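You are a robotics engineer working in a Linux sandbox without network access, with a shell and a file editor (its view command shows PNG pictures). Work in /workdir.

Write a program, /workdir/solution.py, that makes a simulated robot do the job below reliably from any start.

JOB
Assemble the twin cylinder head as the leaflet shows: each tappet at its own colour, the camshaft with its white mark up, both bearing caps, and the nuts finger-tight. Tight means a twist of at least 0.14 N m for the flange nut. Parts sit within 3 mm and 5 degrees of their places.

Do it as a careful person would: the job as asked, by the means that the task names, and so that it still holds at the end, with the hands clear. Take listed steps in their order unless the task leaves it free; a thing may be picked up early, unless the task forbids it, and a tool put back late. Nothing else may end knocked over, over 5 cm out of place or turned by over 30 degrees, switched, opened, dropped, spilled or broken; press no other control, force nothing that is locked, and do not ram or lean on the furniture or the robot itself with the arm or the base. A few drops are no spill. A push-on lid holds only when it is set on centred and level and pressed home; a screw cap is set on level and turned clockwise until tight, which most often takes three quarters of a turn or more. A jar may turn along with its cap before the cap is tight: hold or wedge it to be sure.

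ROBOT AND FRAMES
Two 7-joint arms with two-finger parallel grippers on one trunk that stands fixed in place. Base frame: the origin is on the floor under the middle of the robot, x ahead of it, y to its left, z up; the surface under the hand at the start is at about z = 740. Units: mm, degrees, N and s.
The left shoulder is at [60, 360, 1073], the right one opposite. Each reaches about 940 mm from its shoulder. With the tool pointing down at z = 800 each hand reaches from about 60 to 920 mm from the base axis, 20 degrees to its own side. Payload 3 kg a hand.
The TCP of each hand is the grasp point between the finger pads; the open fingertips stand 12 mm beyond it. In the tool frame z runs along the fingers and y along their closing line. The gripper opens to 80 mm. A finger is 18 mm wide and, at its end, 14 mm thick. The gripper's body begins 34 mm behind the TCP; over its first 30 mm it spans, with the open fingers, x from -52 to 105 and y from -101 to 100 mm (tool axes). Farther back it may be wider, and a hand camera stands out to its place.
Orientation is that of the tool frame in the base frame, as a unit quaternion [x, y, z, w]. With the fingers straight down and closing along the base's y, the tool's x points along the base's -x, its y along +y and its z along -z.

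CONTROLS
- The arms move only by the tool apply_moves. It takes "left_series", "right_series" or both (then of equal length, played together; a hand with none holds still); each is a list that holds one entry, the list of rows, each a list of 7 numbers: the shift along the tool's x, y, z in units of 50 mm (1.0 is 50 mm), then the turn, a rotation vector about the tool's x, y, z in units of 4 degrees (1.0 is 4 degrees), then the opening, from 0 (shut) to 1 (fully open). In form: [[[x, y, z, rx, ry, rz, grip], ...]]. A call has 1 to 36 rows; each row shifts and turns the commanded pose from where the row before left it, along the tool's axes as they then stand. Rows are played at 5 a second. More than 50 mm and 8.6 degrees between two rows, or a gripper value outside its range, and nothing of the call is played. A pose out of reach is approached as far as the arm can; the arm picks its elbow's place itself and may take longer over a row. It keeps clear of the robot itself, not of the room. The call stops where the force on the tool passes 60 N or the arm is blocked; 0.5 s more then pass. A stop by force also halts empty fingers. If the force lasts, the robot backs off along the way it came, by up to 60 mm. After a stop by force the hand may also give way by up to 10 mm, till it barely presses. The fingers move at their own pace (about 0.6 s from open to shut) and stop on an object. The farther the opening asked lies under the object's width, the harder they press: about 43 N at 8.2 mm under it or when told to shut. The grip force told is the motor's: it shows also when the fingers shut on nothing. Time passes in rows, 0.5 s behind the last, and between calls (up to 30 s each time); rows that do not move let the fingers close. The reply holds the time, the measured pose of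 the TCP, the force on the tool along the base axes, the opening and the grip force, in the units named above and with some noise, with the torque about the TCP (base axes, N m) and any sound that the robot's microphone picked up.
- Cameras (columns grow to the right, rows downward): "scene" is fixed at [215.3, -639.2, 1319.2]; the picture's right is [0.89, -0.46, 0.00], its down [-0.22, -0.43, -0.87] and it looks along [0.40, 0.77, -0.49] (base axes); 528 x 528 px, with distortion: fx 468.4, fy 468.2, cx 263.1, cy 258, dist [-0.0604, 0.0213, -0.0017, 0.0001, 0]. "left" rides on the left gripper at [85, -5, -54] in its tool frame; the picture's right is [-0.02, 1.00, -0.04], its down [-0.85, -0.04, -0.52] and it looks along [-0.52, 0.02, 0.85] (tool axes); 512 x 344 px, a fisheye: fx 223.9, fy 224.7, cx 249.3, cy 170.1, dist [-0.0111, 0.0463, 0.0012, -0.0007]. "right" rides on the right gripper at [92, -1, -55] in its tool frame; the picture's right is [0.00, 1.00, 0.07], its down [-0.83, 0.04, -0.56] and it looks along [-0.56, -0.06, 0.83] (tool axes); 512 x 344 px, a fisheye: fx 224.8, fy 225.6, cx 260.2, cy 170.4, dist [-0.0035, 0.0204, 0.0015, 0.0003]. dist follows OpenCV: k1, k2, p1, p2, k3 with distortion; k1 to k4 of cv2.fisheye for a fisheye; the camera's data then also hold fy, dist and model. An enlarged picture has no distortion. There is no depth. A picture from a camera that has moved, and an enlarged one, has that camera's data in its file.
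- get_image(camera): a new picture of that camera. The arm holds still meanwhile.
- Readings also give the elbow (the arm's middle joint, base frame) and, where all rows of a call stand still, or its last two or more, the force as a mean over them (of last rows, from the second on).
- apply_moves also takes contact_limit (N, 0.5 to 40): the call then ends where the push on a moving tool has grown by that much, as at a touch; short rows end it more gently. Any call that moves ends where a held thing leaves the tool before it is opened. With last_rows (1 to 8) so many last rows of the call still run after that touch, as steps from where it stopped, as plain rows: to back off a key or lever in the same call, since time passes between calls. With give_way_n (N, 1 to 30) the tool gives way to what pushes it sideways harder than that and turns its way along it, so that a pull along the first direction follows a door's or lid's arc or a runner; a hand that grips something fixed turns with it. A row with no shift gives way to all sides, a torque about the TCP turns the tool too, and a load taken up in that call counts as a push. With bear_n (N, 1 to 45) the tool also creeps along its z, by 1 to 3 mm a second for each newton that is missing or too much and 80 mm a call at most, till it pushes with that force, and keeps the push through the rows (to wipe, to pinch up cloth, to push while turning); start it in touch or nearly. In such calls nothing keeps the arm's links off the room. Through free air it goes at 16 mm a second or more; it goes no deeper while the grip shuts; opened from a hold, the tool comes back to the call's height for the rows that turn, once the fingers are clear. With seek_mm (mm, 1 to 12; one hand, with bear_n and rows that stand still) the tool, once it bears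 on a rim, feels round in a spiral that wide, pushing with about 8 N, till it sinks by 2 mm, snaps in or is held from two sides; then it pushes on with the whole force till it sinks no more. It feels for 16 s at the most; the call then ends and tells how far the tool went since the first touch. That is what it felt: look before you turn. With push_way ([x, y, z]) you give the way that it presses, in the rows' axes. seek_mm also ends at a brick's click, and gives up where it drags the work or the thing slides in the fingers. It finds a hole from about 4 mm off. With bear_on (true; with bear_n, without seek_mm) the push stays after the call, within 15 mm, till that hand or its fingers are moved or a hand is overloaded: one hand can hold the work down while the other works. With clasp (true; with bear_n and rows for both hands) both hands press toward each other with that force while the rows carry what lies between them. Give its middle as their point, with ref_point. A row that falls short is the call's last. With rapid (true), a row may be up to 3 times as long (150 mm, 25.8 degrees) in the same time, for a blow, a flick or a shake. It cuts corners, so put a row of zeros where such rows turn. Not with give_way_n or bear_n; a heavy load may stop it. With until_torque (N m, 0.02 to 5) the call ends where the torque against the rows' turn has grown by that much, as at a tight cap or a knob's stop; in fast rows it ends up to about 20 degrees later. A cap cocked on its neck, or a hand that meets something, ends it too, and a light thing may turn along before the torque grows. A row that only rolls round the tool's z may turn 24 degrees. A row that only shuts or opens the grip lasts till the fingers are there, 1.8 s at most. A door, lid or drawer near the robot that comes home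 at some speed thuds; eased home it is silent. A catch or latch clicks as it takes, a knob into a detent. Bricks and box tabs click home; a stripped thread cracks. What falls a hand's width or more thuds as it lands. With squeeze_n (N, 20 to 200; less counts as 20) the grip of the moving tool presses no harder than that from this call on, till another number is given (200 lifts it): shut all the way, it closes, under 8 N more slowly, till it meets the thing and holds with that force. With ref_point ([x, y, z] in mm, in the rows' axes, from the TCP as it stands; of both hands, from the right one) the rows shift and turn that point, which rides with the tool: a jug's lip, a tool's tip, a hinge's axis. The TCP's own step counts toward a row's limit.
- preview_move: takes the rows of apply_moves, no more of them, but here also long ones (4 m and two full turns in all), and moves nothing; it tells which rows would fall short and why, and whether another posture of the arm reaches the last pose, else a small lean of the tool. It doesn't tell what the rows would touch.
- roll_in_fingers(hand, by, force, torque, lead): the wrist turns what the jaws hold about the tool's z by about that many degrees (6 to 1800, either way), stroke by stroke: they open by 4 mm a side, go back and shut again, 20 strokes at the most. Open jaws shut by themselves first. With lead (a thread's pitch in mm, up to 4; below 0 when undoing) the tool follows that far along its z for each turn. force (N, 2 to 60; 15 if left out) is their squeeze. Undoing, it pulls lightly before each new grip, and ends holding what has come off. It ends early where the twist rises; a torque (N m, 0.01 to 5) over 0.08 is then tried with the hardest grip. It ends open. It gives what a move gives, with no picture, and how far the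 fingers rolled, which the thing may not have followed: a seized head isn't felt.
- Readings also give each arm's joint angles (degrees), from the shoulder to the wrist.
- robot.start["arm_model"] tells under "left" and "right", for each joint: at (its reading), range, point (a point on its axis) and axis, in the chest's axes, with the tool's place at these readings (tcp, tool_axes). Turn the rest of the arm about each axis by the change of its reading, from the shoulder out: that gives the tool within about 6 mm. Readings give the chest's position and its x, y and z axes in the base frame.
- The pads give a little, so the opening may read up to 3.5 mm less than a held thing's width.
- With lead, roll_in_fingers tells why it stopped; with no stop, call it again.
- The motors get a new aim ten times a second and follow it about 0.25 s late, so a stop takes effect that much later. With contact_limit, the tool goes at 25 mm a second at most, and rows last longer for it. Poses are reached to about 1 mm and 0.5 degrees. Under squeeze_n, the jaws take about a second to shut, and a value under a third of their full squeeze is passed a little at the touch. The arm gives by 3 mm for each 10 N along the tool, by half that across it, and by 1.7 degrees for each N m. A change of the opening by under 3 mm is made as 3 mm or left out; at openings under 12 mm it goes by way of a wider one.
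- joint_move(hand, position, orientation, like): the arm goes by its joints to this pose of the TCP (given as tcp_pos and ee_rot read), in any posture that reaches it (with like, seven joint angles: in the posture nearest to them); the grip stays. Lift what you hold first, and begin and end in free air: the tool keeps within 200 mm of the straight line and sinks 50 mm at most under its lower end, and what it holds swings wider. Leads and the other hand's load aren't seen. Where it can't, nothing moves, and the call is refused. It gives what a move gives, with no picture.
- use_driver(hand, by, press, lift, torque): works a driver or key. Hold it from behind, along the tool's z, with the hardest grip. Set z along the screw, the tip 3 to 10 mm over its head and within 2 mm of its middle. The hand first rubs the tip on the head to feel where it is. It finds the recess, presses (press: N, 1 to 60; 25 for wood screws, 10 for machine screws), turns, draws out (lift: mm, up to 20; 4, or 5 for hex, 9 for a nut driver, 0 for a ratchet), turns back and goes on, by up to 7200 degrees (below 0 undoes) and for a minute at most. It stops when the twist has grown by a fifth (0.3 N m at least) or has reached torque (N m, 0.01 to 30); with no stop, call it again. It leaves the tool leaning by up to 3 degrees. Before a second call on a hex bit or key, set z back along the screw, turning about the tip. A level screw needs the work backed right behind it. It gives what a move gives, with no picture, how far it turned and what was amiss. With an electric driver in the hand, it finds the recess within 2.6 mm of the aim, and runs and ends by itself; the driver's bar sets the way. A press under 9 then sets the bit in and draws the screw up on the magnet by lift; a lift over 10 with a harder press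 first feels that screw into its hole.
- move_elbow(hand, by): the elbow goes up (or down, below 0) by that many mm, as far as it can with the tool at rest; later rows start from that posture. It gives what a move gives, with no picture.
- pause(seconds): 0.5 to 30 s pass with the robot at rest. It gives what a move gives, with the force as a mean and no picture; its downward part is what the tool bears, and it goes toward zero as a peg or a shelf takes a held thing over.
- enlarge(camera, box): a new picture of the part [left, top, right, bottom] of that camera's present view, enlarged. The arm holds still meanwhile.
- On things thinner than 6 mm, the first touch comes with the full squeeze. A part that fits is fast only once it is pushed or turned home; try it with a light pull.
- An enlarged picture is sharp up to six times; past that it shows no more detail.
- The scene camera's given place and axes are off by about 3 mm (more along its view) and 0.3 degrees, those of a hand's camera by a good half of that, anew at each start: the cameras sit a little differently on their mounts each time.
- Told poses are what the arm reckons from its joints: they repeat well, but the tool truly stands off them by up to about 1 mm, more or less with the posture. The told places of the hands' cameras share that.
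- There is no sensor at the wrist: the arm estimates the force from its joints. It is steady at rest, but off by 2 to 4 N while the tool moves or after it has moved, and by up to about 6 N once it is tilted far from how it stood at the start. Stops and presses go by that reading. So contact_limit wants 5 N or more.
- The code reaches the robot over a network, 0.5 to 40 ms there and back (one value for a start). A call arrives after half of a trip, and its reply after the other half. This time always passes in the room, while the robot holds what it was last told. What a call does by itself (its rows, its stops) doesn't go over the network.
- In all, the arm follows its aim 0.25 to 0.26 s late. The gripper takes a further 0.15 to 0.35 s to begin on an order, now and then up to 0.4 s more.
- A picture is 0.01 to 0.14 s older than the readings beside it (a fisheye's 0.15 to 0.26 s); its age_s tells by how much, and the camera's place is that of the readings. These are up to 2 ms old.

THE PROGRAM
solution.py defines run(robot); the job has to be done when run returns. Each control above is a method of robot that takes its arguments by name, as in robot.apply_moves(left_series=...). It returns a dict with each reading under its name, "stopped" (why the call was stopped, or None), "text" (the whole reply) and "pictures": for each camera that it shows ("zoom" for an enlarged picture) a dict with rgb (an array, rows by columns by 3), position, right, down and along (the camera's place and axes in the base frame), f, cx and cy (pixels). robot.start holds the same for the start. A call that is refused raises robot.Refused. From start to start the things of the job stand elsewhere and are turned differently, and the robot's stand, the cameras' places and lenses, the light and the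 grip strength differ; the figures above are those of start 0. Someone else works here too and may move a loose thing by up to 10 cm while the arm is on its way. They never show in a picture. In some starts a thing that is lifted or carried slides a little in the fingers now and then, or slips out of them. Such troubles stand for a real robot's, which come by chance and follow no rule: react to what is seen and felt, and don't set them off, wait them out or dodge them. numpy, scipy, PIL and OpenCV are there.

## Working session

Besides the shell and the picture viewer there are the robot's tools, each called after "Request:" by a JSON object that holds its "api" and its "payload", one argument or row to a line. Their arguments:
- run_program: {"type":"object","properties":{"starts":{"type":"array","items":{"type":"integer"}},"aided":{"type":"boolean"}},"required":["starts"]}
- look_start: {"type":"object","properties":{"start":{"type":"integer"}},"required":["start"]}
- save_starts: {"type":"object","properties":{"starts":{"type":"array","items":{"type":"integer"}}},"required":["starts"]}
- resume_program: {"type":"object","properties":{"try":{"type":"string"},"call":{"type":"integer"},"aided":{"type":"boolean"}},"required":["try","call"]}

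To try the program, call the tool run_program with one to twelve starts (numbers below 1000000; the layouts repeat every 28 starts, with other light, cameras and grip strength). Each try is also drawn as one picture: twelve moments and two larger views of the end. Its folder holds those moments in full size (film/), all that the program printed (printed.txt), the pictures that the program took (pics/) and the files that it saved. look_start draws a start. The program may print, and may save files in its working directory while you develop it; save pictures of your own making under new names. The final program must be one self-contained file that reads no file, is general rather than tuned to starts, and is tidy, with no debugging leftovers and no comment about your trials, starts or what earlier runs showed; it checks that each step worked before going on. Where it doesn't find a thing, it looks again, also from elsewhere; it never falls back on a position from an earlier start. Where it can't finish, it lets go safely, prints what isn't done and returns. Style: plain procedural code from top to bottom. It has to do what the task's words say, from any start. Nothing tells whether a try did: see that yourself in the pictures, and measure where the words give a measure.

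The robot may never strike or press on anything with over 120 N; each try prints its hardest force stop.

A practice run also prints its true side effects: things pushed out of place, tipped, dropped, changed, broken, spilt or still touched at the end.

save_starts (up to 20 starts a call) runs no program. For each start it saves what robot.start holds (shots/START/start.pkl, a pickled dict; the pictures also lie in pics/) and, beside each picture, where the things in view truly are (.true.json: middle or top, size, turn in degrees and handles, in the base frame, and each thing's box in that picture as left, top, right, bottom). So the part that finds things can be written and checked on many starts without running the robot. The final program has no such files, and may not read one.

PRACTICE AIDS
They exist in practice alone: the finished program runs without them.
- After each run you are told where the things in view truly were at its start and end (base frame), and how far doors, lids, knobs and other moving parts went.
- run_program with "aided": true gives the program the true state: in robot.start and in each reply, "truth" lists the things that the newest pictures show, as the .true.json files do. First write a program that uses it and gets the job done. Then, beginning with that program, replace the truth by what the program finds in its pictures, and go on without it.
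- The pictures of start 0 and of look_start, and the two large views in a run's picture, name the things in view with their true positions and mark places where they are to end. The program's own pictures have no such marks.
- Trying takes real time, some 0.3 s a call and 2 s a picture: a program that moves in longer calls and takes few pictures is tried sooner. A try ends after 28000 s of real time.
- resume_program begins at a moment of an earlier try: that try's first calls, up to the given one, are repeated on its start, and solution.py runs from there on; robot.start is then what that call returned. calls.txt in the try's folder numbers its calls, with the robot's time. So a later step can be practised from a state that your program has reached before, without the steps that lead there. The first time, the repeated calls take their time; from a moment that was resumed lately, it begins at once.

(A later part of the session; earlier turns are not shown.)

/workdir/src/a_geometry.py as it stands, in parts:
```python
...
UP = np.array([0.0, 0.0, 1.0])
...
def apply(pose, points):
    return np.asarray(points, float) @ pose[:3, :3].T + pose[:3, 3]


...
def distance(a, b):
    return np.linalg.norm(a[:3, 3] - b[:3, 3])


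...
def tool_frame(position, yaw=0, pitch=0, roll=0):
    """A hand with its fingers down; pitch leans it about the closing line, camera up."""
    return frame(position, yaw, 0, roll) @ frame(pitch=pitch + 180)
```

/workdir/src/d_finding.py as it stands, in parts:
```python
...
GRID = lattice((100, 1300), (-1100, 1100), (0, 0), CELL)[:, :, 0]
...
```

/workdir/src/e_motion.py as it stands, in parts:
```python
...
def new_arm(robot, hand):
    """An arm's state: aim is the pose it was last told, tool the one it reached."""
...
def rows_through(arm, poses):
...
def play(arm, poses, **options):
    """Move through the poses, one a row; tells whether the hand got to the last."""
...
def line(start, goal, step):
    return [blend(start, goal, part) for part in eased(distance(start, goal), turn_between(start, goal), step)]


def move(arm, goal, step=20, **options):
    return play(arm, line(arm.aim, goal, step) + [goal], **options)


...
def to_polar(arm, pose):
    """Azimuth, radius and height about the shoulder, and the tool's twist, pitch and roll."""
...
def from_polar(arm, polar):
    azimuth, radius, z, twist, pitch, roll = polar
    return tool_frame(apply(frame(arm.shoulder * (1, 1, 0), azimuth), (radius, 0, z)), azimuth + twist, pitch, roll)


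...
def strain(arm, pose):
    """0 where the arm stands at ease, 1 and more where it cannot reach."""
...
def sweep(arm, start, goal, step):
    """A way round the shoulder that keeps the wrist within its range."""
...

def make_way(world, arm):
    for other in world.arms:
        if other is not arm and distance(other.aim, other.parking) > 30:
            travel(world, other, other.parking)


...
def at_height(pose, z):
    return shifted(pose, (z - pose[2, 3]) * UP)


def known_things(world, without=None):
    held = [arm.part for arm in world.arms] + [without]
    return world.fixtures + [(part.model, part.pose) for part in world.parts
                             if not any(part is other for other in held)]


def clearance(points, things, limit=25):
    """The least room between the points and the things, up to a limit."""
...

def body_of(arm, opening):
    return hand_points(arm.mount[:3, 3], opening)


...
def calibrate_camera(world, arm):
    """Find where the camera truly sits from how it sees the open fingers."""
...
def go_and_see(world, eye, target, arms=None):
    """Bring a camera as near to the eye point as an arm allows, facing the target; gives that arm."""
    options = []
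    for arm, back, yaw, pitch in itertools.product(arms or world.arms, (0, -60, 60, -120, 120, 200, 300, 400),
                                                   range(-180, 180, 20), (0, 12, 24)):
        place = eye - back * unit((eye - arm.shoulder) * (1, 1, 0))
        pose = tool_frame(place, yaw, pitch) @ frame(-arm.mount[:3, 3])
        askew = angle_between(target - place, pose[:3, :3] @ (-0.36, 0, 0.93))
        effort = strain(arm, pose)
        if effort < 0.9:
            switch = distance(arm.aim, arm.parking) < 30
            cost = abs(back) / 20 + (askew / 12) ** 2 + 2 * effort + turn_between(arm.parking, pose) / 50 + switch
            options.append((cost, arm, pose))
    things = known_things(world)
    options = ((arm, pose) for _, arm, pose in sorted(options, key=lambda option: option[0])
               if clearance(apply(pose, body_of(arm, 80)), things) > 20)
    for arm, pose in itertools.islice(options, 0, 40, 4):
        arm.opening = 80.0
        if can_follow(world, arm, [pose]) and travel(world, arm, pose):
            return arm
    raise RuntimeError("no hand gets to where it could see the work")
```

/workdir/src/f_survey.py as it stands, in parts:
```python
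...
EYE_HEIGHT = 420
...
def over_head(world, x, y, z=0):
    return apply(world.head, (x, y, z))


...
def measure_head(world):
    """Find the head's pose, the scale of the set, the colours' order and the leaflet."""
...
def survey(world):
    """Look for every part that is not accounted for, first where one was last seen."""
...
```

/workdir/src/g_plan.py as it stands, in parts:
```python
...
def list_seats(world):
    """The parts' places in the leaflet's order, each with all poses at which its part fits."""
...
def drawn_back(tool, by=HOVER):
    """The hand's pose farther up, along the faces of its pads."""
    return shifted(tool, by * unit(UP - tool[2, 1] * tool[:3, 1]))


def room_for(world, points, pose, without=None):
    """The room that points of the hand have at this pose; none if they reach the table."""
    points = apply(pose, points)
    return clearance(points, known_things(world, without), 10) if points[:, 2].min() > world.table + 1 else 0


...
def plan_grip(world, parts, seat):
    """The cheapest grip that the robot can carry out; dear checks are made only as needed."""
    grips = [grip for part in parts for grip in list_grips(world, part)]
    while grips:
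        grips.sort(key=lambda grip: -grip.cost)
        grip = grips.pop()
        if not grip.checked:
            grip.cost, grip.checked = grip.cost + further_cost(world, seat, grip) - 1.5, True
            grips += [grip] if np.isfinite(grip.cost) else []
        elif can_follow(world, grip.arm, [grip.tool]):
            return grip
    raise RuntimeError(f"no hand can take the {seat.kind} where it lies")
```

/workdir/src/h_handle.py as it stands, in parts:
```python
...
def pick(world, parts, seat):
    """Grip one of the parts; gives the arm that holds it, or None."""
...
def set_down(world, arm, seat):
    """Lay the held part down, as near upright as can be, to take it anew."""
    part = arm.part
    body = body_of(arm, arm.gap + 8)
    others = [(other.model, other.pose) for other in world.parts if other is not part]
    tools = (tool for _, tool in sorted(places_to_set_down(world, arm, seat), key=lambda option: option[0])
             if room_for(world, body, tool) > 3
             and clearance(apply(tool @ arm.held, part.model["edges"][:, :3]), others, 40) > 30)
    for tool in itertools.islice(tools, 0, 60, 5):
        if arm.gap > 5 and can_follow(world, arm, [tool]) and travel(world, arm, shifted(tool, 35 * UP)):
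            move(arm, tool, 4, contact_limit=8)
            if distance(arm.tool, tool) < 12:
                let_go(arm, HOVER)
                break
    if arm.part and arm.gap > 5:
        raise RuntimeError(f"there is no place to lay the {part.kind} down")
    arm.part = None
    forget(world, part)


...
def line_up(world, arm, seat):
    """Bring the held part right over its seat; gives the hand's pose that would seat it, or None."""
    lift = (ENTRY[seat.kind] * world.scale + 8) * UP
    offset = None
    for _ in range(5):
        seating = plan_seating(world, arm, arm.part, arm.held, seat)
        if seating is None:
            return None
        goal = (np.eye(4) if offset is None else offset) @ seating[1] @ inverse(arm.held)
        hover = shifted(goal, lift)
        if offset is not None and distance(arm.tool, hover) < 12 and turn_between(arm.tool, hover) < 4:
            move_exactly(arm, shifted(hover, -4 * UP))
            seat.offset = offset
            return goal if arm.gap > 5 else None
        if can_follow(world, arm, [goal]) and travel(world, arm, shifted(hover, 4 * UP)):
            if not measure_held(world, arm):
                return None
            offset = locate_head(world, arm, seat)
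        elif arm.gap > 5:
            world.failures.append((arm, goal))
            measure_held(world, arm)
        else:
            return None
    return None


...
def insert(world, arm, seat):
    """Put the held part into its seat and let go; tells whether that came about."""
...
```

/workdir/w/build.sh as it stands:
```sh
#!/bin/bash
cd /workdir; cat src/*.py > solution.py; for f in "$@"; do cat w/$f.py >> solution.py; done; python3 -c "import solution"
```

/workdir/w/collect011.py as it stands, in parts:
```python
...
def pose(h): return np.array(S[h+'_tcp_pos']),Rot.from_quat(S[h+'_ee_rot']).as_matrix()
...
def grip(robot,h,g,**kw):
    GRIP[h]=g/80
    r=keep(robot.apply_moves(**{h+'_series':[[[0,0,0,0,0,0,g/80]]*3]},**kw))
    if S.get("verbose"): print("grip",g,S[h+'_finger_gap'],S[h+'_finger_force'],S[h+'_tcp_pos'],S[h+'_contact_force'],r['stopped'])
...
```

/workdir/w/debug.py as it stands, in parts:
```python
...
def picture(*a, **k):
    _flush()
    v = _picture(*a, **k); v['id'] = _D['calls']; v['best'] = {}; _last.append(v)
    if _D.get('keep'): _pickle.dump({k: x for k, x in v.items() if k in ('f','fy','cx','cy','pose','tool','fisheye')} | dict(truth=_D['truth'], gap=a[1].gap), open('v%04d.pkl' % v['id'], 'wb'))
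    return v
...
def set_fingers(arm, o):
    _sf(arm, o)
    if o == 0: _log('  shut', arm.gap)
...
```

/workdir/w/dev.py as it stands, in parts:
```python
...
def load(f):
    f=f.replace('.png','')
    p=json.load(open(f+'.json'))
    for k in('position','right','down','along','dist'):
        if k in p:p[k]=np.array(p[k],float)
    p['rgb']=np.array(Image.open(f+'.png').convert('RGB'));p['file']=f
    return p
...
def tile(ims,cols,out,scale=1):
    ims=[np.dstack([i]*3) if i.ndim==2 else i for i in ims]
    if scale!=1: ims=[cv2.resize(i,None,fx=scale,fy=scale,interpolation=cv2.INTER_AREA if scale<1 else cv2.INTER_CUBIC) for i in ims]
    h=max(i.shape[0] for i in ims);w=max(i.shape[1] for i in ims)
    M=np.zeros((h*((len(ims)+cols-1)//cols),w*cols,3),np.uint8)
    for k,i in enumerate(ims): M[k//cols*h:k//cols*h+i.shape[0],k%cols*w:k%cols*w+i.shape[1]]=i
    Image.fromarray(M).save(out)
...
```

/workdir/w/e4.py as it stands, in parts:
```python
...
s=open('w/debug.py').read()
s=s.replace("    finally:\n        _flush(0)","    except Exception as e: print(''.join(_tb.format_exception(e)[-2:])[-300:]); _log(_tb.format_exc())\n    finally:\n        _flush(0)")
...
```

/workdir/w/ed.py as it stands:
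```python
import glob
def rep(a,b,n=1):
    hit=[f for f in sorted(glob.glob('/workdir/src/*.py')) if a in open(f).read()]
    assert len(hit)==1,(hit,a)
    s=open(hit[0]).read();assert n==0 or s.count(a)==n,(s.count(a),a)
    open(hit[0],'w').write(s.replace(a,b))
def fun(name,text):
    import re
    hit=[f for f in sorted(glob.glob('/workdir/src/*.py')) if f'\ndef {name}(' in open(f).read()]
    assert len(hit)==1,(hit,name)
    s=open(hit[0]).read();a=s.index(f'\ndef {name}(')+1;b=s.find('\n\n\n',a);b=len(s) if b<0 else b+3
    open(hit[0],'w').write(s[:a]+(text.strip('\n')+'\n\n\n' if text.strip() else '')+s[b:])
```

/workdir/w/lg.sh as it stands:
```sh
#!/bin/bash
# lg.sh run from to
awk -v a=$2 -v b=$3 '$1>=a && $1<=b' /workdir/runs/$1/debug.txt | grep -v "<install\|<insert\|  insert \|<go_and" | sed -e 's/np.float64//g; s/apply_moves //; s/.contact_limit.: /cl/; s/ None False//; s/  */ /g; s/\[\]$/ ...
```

```bash
cd /workdir && python3 - <<'E'
import sys; sys.path.insert(0,'w')
from ed import *
fun('can_follow','')
fun('make_way','')
fun('travel','''
def route(world, arm, goal):
    """The lowest way up, over everything and down to the goal, and how many of its poses are well clear."""
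    body = body_of(arm, max(arm.gap, arm.opening))
    if arm.part:
        body = np.vstack([body, apply(arm.held, arm.part.model["edges"][:, :3])])
    for level in max(min(arm.aim[2, 3], goal[2, 3]), world.table + 60) + np.arange(0, 400, 20):
        start, end = (at_height(pose, max(pose[2, 3], level)) for pose in (arm.aim, goal))
        across = sweep(arm, start, end, 45)
        if all(room_for(world, body, pose, limit=20) > 18 for pose in across):
            break
    way, down = line(arm.aim, start, 30) + across, line(end, goal, 35)
    clear = list(itertools.takewhile(lambda pose: room_for(world, body, pose) > 9, down))
    return way + down, len(way + clear)


def travel(world, arm, goal):
    """Follow the route to the goal, feeling the way where room is short; tells whether the hand got there."""
    way, clear = route(world, arm, goal)
    if not play(arm, way[:clear] + [way[clear - 1]]):
        return False
    return clear == len(way) or move(arm, goal, 8, contact_limit=12)


def make_way(world, arm):
    """Park every hand but this one."""
    for other in world.arms:
        if other is not arm and distance(other.aim, other.parking) > 30:
            travel(world, other, other.parking)


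def can_follow(world, arm, goal):
    """Park the other hand and ask whether this one can travel to the goal."""
    make_way(world, arm)
    way, _ = route(world, arm, goal)
    try:
        reply = arm.robot.preview_move(**rows_through(arm, way[::-(len(way) // 36 + 1)][::-1]))
    except arm.robot.Refused:
        return False
    return not any("fall short" in key for key in reply)
''')
fun('room_for','')
rep('''def body_of(''','''def room_for(world, points, pose, without=None, limit=10):
    """The room that points of the hand have at this pose; none if they reach the table."""
    points = apply(pose, points)
    return clearance(points, known_things(world, without), limit) if points[:, 2].min() > world.table + 1 else 0


def body_of(''')
rep('can_follow(world, arm, [pose])','can_follow(world, arm, pose)')
rep('can_follow(world, grip.arm, [grip.tool])','can_follow(world, grip.arm, grip.tool)')
rep('can_follow(world, arm, [tool])','can_follow(world, arm, tool)')
rep('can_follow(world, arm, [goal])','can_follow(world, arm, goal)')
E
cat > w/x2.py <<'E'


def _run(robot):
    rng = np.random.default_rng(int(robot.start['left_tcp_pos'][0]*10))
    arms = [new_arm(robot, hand) for hand in ("left", "right")]
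    world = SimpleNamespace(arms=arms, table=740.0, fixtures=[], parts=[], rest=None, last_seen=None,
                            bare=np.zeros(GRID.shape[:2], bool), failures=[])
    for arm in arms:
        calibrate_camera(world, arm)
    measure_head(world)
    survey(world)
    seats = list_seats(world); data = []
    def keep(tag, v, t=None):
        data.append(dict({k: x for k, x in v.items() if k not in ('log', 'best', 'screens', 'fingers')}, tag=tag, thing=t, truth=_D['truth'], gap=arm.gap))
    for part in sorted(world.parts, key=lambda p: p.pose[1, 3]):
        if part.kind == 'camshaft': continue
        seat = [s for s in seats if (s.kind, s.colour) == (part.kind, part.colour)][0]
        try: arm = pick(world, [part], seat)
        except RuntimeError: continue
        if not arm: continue
        keep('held', _last[-1], dict(name=part.kind, pose=arm.tool @ arm.held))
        p = to_polar(arm, arm.aim); p[2] += rng.uniform(60, 200); move(arm, at_height(arm.aim, p[2]))
        p[4] = rng.uniform(-5, 25); p[5] = rng.uniform(-20, 20)
        if room_for(world, body_of(arm, 80), from_polar(arm, p)) > 9: move(arm, from_polar(arm, p))
        arm.part = None; set_fingers(arm, arm.gap + 4); set_fingers(arm, 80)
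    world.parts = [p for p in world.parts if p.kind == 'camshaft']; T = {}
    for x, y in ((0, -130), (-270, -70), (270, -70), (430, -20), (-430, -20)):
        st = over_head(world, x, y)
        arm = go_and_see(world, st + EYE_HEIGHT * UP, st)
        keep('wide', picture(world, arm, st, 240))
        for t in _D['truth']:
            if any(k in t['name'] for k in ('nut', 'cap', 'tappet')) and np.linalg.norm(t['centre'] - st) < 240:
                T[t['name'], round(t['centre'][0] / 4), round(t['centre'][1] / 4)] = t
                keep('far', picture(world, arm, t['centre'] + rng.uniform(-10, 10, 3) * (1, 1, 0), 75), t)
    for t in sorted(T.values(), key=lambda t: t['centre'][1]):
        arm = arms[t['centre'][1] < 0]
        for _ in range(10):
            tool = drawn_back(tool_frame(np.array(t['centre']) + 10 * UP, rng.uniform(-70, 70), rng.choice([0, 0, 12, 24, -24])))
            if strain(arm, tool) < .8 and room_for(world, body_of(arm, 80), tool) > 9 and can_follow(world, arm, tool):
                arm.opening = 40.
                travel(world, arm, tool)
                keep('near', picture(world, arm, np.array(t['centre']), {'n': 26, 'c': 55, 't': 35}[t['name'].split()[1][0]]), t)
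                break
    _pickle.dump(data, open('data.pkl', 'wb'))
    print([(t['name'].split()[1], t['tilt']) for t in T.values()])
E
w/build.sh quick debug x2
```

```text
(no output)
```

Request:
{"api": "run_program", "payload": {
  "starts": [3,28,29,32,34,35,36,37],
  "aided": true
}}

```text
start 3: the program ran to its end; ended at 318 s after 189 calls; force stops 0; side effects: ch red on the floor; ch green on the floor; ch nut2 was dropped, not set down; picture: runs/021_start3/film.png
truly, at the start (base frame, mm): red tappet middle [534.0, 418.0, 759.0], turned 35.0 degrees; yellow tappet middle [618.0, 474.0, 759.0], turned 137.0 degrees; green tappet middle [634.0, 417.0, 759.0], turned 78.0 degrees; blue tappet middle [593.0, 548.0, 759.0], turned 109.0 degrees; camshaft middle [550.0, 166.0, 777.0], turned -90.0 degrees; bearing cap middle [697.0, -41.0, 755.0], turned -74.0 degrees; bearing cap middle [571.0, -40.0, 755.0], turned -158.0 degrees; flange nut middle [705.0, -123.0, 753.0], turned -14.0 degrees; flange nut middle [621.0, -178.0, 753.0], turned 26.0 degrees; flange nut middle [619.0, -48.0, 753.0], turned 49.0 degrees; flange nut middle [745.0, -159.0, 753.0], turned 112.0 degrees
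truly, at the end (base frame, mm): 
[]
real 250 cpu 30 look_again@93 pick@93 pick@124

start 28: the program ran to its end; ended at 263 s after 184 calls; force stops 0; side effects: none; picture: runs/021_start28/film.png
truly, at the start (base frame, mm): red tappet middle [542.0, 429.0, 754.0], turned 46.0 degrees; yellow tappet middle [489.0, 508.0, 754.0], turned -53.0 degrees; green tappet middle [624.0, 403.0, 754.0], turned 122.0 degrees; blue tappet middle [566.0, 330.0, 754.0], turned -146.0 degrees; camshaft middle [493.0, 134.0, 775.0], turned -95.0 degrees; bearing cap middle [655.0, -123.0, 750.0], turned -148.0 degrees; bearing cap middle [662.0, -261.0, 750.0], turned 98.0 degrees; flange nut middle [445.0, -126.0, 748.0], turned -157.0 degrees; flange nut middle [449.0, -187.0, 748.0], turned 12.0 degrees; flange nut middle [512.0, -41.0, 748.0], turned 15.0 degrees; flange nut middle [547.0, -198.0, 748.0], turned 101.0 degrees
truly, at the end (base frame, mm): 
[]
real 274 cpu 26 pick@143

start 29: the program ran to its end; ended at 383 s after 254 calls; force stops 0; side effects: ch nut1 was dropped, not set down; picture: runs/021_start29/film.png
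truly, at the start (base frame, mm): red tappet middle [436.0, 366.0, 745.0], turned 84.0 degrees; yellow tappet middle [673.0, 397.0, 745.0], turned -89.0 degrees; green tappet middle [400.0, 323.0, 745.0], turned -118.0 degrees; blue tappet middle [545.0, 350.0, 745.0], turned 39.0 degrees; camshaft middle [512.0, 112.0, 765.0], turned -79.0 degrees; bearing cap middle [792.0, -85.0, 741.0], turned 174.0 degrees; bearing cap middle [783.0, -209.0, 741.0], turned 175.0 degrees; flange nut middle [612.0, -113.0, 739.0], turned 25.0 degrees; flange nut middle [640.0, -161.0, 739.0], turned -3.0 degrees; flange nut middle [625.0, -81.0, 739.0], turned 162.0 degrees; flange nut middle [687.0, -242.0, 739.0], turned -168.0 degrees
truly, at the end (base frame, mm): red tappet middle [416.0, 287.0, 745.0], turned 93.0 degrees; yellow tappet middle [580.0, 359.0, 745.0], turned -67.0 degrees; green tappet middle [528.0, 243.0, 745.0], turned -130.0 degrees; blue tappet middle [507.0, 268.0, 747.0], turned -26.0 degrees; camshaft middle [512.0, 112.0, 765.0], turned -79.0 degrees; bearing cap middle [767.0, -136.0, 741.0], turned 139.0 degrees; bearing cap middle [741.0, -339.0, 742.0], turned -68.0 degrees; flange nut middle [605.0, -95.0, 739.0], turned 24.0 degrees; flange nut middle [620.0, -163.0, 739.0], turned -7.0 degrees; flange nut middle [673.0, -174.0, 739.0], turned -137.0 degrees; flange nut middle [678.0, -300.0, 740.0], turned 167.0 degrees; leaflet middle [973.0, 193.0, 871.0], turned -83.0 degrees
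[('tappet', 0), ('tappet', 180), ('tappet', 90), ('nut', 0), ('tappet', 180), ('cap', 0), ('cap', 90), ('nut', 0), ('nut', 0), ('nut', 96)]
real 299 cpu 29

start 32: the program ran to its end; ended at 290 s after 191 calls; force stops 0; side effects: ch red on the floor; ch cap0 was dropped, not set down; picture: runs/021_start32/film.png
truly, at the start (base frame, mm): red tappet middle [446.0, 315.0, 748.0], turned -48.0 degrees; yellow tappet middle [399.0, 47.0, 748.0], turned 114.0 degrees; green tappet middle [511.0, 170.0, 748.0], turned -72.0 degrees; blue tappet middle [440.0, 173.0, 748.0], turned 15.0 degrees; camshaft middle [338.0, -19.0, 769.0], turned -95.0 degrees; bearing cap middle [648.0, -156.0, 744.0], turned -168.0 degrees; bearing cap middle [578.0, -307.0, 744.0], turned 167.0 degrees; flange nut middle [412.0, -253.0, 742.0], turned 57.0 degrees; flange nut middle [430.0, -299.0, 742.0], turned 140.0 degrees; flange nut middle [331.0, -304.0, 742.0], turned 34.0 degrees; flange nut middle [482.0, -328.0, 742.0], turned 178.0 degrees; leaflet middle [808.0, -228.0, 869.0], turned -102.0 degrees
truly, at the end (base frame, mm): 
[]
real 250 cpu 29 look_again@97 pick@97

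start 34: the program ran to its end; ended at 260 s after 185 calls; force stops 0; side effects: ch cap1 was dropped, not set down; picture: runs/021_start34/film.png
truly, at the start (base frame, mm): red tappet middle [780.0, -272.0, 752.0], turned 90.0 degrees; yellow tappet middle [569.0, -9.0, 752.0], turned 68.0 degrees; green tappet middle [791.0, -195.0, 752.0], turned 70.0 degrees; blue tappet middle [644.0, -62.0, 752.0], turned -143.0 degrees; camshaft middle [469.0, -277.0, 772.0], turned -121.0 degrees; bearing cap middle [398.0, -475.0, 748.0], turned -78.0 degrees; bearing cap middle [469.0, -644.0, 748.0], turned -102.0 degrees; flange nut middle [297.0, -478.0, 746.0], turned -70.0 degrees; flange nut middle [291.0, -588.0, 746.0], turned -98.0 degrees; flange nut middle [544.0, -589.0, 746.0], turned 43.0 degrees; flange nut middle [469.0, -605.0, 746.0], turned -55.0 degrees
truly, at the end (base frame, mm): 
[]
real 232 cpu 28 look_again@72 pick@72

start 35: the program ran to its end; ended at 357 s after 234 calls; force stops 0; side effects: ch blue on the floor; ch nut0 was dropped, not set down; picture: runs/021_start35/film.png
truly, at the start (base frame, mm): red tappet middle [747.0, 303.0, 744.0], turned -12.0 degrees; yellow tappet middle [664.0, 363.0, 744.0], turned -150.0 degrees; green tappet middle [587.0, 248.0, 744.0], turned 165.0 degrees; blue tappet middle [520.0, 221.0, 744.0], turned -64.0 degrees; camshaft middle [544.0, 23.0, 766.0], turned -95.0 degrees; bearing cap middle [782.0, -264.0, 740.0], turned 121.0 degrees; bearing cap middle [528.0, -358.0, 740.0], turned 116.0 degrees; flange nut middle [498.0, -235.0, 738.0], turned 77.0 degrees; flange nut middle [609.0, -405.0, 738.0], turned 87.0 degrees; flange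 nut middle [671.0, -279.0, 738.0], turned 99.0 degrees; flange nut middle [622.0, -340.0, 738.0], turned 107.0 degrees
truly, at the end (base frame, mm): red tappet middle [750.0, 293.0, 744.0], turned 1.0 degrees; yellow tappet middle [519.0, 338.0, 747.0], turned -81.0 degrees; green tappet middle [529.0, 177.0, 747.0], turned -180.0 degrees; blue tappet middle [286.0, 92.0, 4.0], turned -62.0 degrees; camshaft middle [544.0, 23.0, 766.0], turned -95.0 degrees; bearing cap middle [778.0, -318.0, 741.0], turned 43.0 degrees; bearing cap middle [540.0, -330.0, 741.0], turned -19.0 degrees; flange nut middle [525.0, -203.0, 739.0], turned 21.0 degrees; flange nut middle [516.0, -438.0, 738.0], turned 116.0 degrees; flange nut middle [640.0, -300.0, 739.0], turned -10.0 degrees; flange nut middle [678.0, -411.0, 739.0], turned -30.0 degrees
[('tappet', 90), ('nut', 93), ('tappet', 0), ('tappet', 90), ('cap', 90), ('cap', 90), ('nut', 96), ('nut', 93), ('nut', 101)]
real 282 cpu 25

start 36: the program ran to its end; ended at 349 s after 238 calls; force stops 0; side effects: ch cap0 was dropped, not set down; ch red was dropped, not set down; ch blue was dropped, not set down; ch nut3 was dropped, not set down; picture: runs/021_start36/film.png
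truly, at the start (base frame, mm): red tappet middle [474.0, 258.0, 754.0], turned 104.0 degrees; yellow tappet middle [588.0, 324.0, 754.0], turned -106.0 degrees; green tappet middle [499.0, 339.0, 754.0], turned 94.0 degrees; blue tappet middle [344.0, 280.0, 754.0], turned 0.0 degrees; camshaft middle [406.0, 125.0, 773.0], turned -87.0 degrees; bearing cap middle [587.0, -67.0, 750.0], turned -21.0 degrees; bearing cap middle [588.0, -208.0, 750.0], turned -109.0 degrees; flange nut middle [364.0, -3.0, 748.0], turned 176.0 degrees; flange nut middle [566.0, -317.0, 748.0], turned 138.0 degrees; flange nut middle [466.0, -26.0, 748.0], turned -102.0 degrees; flange nut middle [420.0, -94.0, 748.0], turned -108.0 degrees; leaflet middle [833.0, 115.0, 874.0], turned -100.0 degrees
truly, at the end (base frame, mm): red tappet middle [812.0, 555.0, 756.0], turned 51.0 degrees; yellow tappet middle [631.0, 404.0, 756.0], turned -33.0 degrees; green tappet middle [475.0, 294.0, 754.0], turned 95.0 degrees; blue tappet middle [355.0, 309.0, 754.0], turned -21.0 degrees; camshaft middle [406.0, 125.0, 773.0], turned -87.0 degrees; bearing cap middle [592.0, -76.0, 750.0], turned 175.0 degrees; bearing cap middle [567.0, -213.0, 751.0], turned -139.0 degrees; flange nut middle [364.0, 40.0, 749.0], turned 1.0 degrees; flange nut middle [518.0, -379.0, 749.0], turned 159.0 degrees; flange nut middle [380.0, -42.0, 748.0], turned -108.0 degrees; flange nut middle [367.0, -75.0, 749.0], turned -108.0 degrees; leaflet middle [833.0, 115.0, 874.0], turned -100.0 degrees
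[('tappet', 0), ('tappet', 180), ('cap', 0), ('nut', 96), ('nut', 0), ('nut', 96), ('tappet', 90), ('cap', 90), ('nut', 99)]
real 292 cpu 30 look_again@110 pick@110

start 37: the program ran to its end; ended at 279 s after 189 calls; force stops 0; side effects: ch blue on the floor; ch nut1 on the floor; ch nut3 on the floor; ch green was dropped, not set down; ch red was dropped, not set down; ch blue was dropped, not set down; picture: runs/021_start37/film.png
truly, at the start (base frame, mm): red tappet middle [655.0, 565.0, 746.0], turned 36.0 degrees; yellow tappet middle [557.0, 436.0, 746.0], turned 13.0 degrees; green tappet middle [423.0, 512.0, 746.0], turned -14.0 degrees; blue tappet middle [410.0, 453.0, 746.0], turned 158.0 degrees; camshaft middle [503.0, 236.0, 765.0], turned -77.0 degrees; bearing cap middle [609.0, 81.0, 742.0], turned 15.0 degrees; bearing cap middle [712.0, -12.0, 742.0], turned 84.0 degrees; flange nut middle [482.0, 60.0, 740.0], turned -150.0 degrees; flange nut middle [512.0, -3.0, 740.0], turned -131.0 degrees; flange nut middle [580.0, -19.0, 740.0], turned -35.0 degrees; flange nut middle [525.0, -144.0, 740.0], turned -124.0 degrees
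truly, at the end (base frame, mm): 
[]
real 228 cpu 27
```

```bash
cd /workdir && w/lg.sh 021_start28 136 190 170 | grep -v refit; python3 - <<'E'
import pickle
d=pickle.load(open('/workdir/runs/021_start28/data.pkl','rb'))
print([(x['tag'],len(x['truth'])) for x in d])
E
```

```text
 136 192 pick ({tappet P([623.5 402.4 754.9] y-0.0 t0.3) green False}) seat[669.3 82.7 835.9]
 137 192 plan_grip ({tappet P([623.5 402.4 754.9] y-0.0 t0.3) green False}) seat -> left P([623.5 402.4 767.9] y-15.0 t179.7) w41.2 c-1.3 
 138 194 travel left P([623.5 402.1 827.9] y-15.0 t179.7) -> True 
 139 194 look_again left {tappet P([623.5 402.4 754.9] y-0.0 t0.3) green False} -> True 
 140 194 plan_grip ({tappet P([622.8 402.9 754.2] y-0.1 t0.1) green False}) seat -> left P([622.7 402.9 767.2] y-15.1 t179.9) w41.2 c-1.3 
 141 196 travel left P([622.7 402.8 827.2] y-15.1 t179.9) -> True 
 142 199 * {cl9} [623.4, 402.5, 783.4] F [0.9, -1.3, 2.0] gap 41.0 ["stopped in row 11 (left hand): the force on the tool changed by as much as was asked; the commanded p
 143 201 <pick -> None 
 143 201 pick ({tappet P([542.2 427.8 755.1] y-0.0 t0.3) red False}) seat[676.3 166. 835.9]
 144 201 plan_grip ({tappet P([542.2 427.8 755.1] y-0.0 t0.3) red False}) seat -> left P([542.2 427.7 768.1] y-15.0 t179.9) w41.2 c-1.3 
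 145 203 travel left P([542.2 427.6 828.1] y-15.0 t179.9) -> True 
 146 203 look_again left {tappet P([542.2 427.8 755.1] y-0.0 t0.3) red False} -> True 
 147 203 plan_grip ({tappet P([541.2 429. 754.1] y-0.0 t0.0) red False}) seat -> left P([541.2 429. 767.2] y-15.0 t180.0) w41.2 c-1.3 
 148 204 travel left P([541.2 429. 827.2] y-15.0 t180.0) -> True 
 150 210 shut 30.2
 151 210 measure_held left -> True 
 151 210 <pick -> left 
 154 216 * heard : thud
 155 217 pick ({tappet P([489.7 506.9 755.1] y-0.4 t0.2) yellow False}) seat[672.8 124.3 835.9]
 156 217 plan_grip ({tappet P([489.7 506.9 755.1] y-0.4 t0.2) yellow False}) seat -> left P([489.7 506.9 768.2] y-15.4 t180.0) w41.2 c-1.1 
 157 220 travel left P([489.7 506.9 828.2] y-15.4 t180.0) -> True 
 158 220 look_again left {tappet P([489.7 506.9 755.1] y-0.4 t0.2) yellow False} -> True 
 159 220 plan_grip ({tappet P([488.1 508.6 754.2] y-0.4 t0.1) yellow False}) seat -> left P([488.1 508.6 767.3] y-15.4 t180.0) w41.2 c-1.3 
 160 221 travel left P([488.1 508.7 827.3] y-15.4 t180.0) -> True 
 162 227 shut 30.0
 163 227 measure_held left -> True 
 163 227 <pick -> left 
 167 234 go_and_see [ 541.54 114.35 1161.28] [541.54 114.35 741.28]
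 169 239 travel left P([ 600.7 118.8 1078.8] y-0.0 t156.0) -> True 
 170 239 go_and_see [ 623.86 378.4 1161.28] [623.86 378.4 741.28]
 172 242 travel left P([ 698.9 382.9 1092.9] y-0.0 t168.0) -> True 
 173 242 go_and_see [ 578.81 -159.71 1161.28] [ 578.81 -159.71 741.28]
 174 246 travel left P([ 330.1 519.8 1123.1] y-0.0 t180.0) -> True 
 176 252 travel right P([ 634. -184.3 1074.1] y-20.0 t156.0) -> True 
 177 252 go_and_see [ 615.29 -323.33 1161.28] [ 615.29 -323.33 741.28]
 179 254 travel right P([ 692.4 -327.6 1088.6] y-0.0 t168.0) -> True 
 180 254 go_and_see [ 687.03 533.68 1161.28] [687.03 533.68 741.28]
 181 259 travel right P([ 330.1 -520.2 1123.1] y-0.0 t180.0) -> True 
 183 263 travel left P([ 701.7 476.2 1078.8] y-80.0 t156.0) -> True 
 184 263 head P([671.1 103.5 741.3] y-94.8 t0.0) 1.0455372799446032 ['P([912.3 -14.7 741.6] y-100.7 t0.1)', 'P([490.8 119.1 741. ] y-94.9 t0.0)']
 184 263 {camshaft P([491.1 119.1 774.2] y-94.8 t0.4)} [ -0.5 -172.8 31.5]
[('held', 13), ('held', 11), ('held', 11), ('held', 11), ('held', 13), ('held', 0), ('held', 0), ('held', 0), ('held', 0), ('wide', 0), ('wide', 0), ('wide', 0), ('wide', 0), ('wide', 0)]
```

View /workdir/runs/021_start28/film.png

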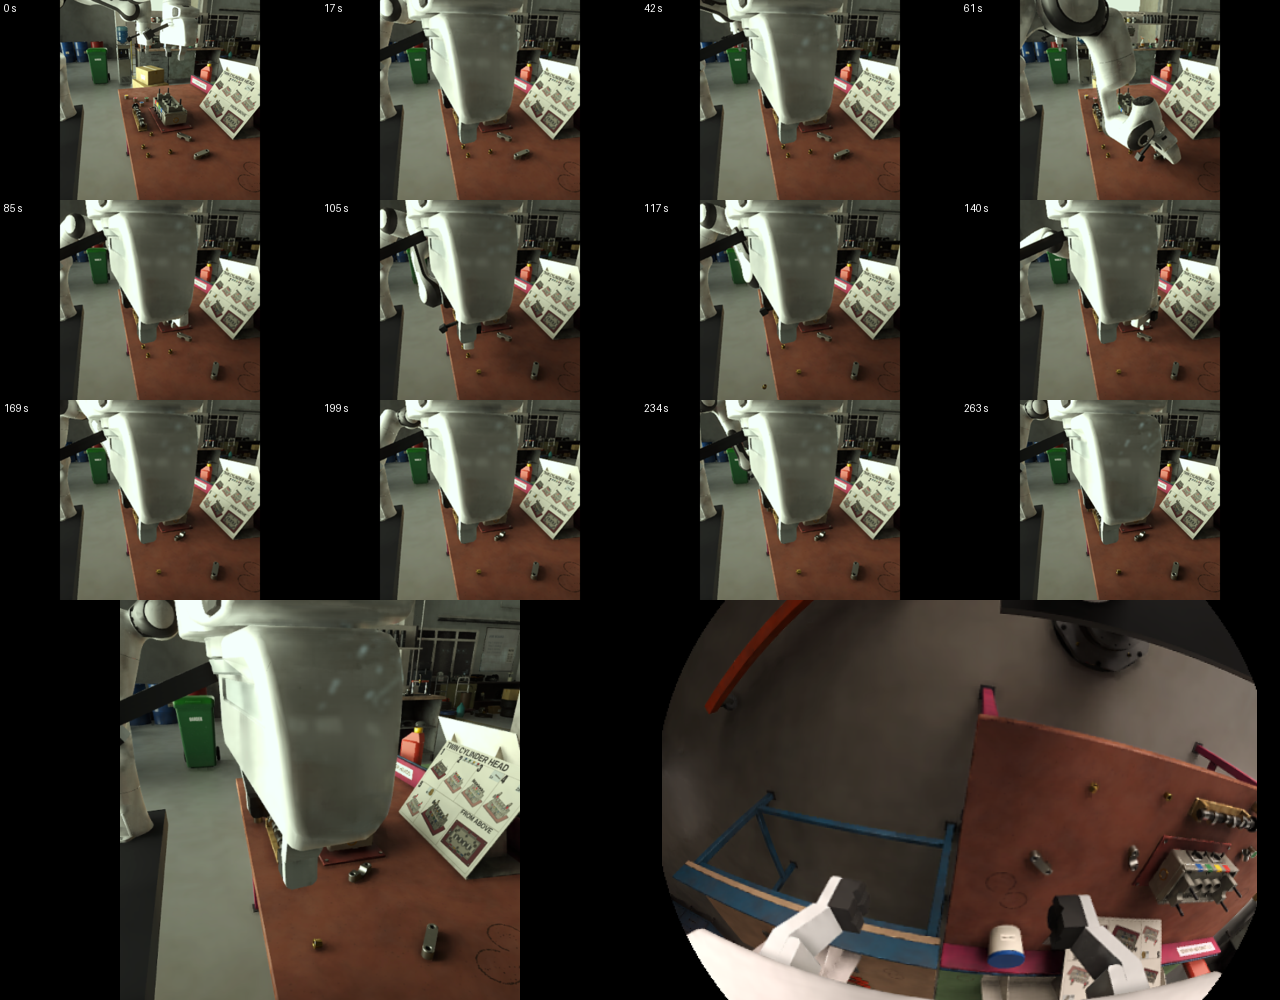

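```bash
cd /workdir && cat > w/t18.py <<'E'
from dev import *
import pickle
ims=[]
for s in (29,35,36):
    d=pickle.load(open(f'runs/021_start{s}/data.pkl','rb'))
    for x in d:
        if x['tag']=='near' and 'cap' not in x['thing']['name']:
            im=cv2.resize(x['rgb'],(256,256),interpolation=cv2.INTER_AREA);cv2.putText(im,'%d %d'%(s,x['thing']['tilt']),(2,18),0,.6,(255,255,0),2);ims.append(im)
tile(ims,6,'w/m.png')
E
python3 w/t18.py
```

```text
(no output)
```

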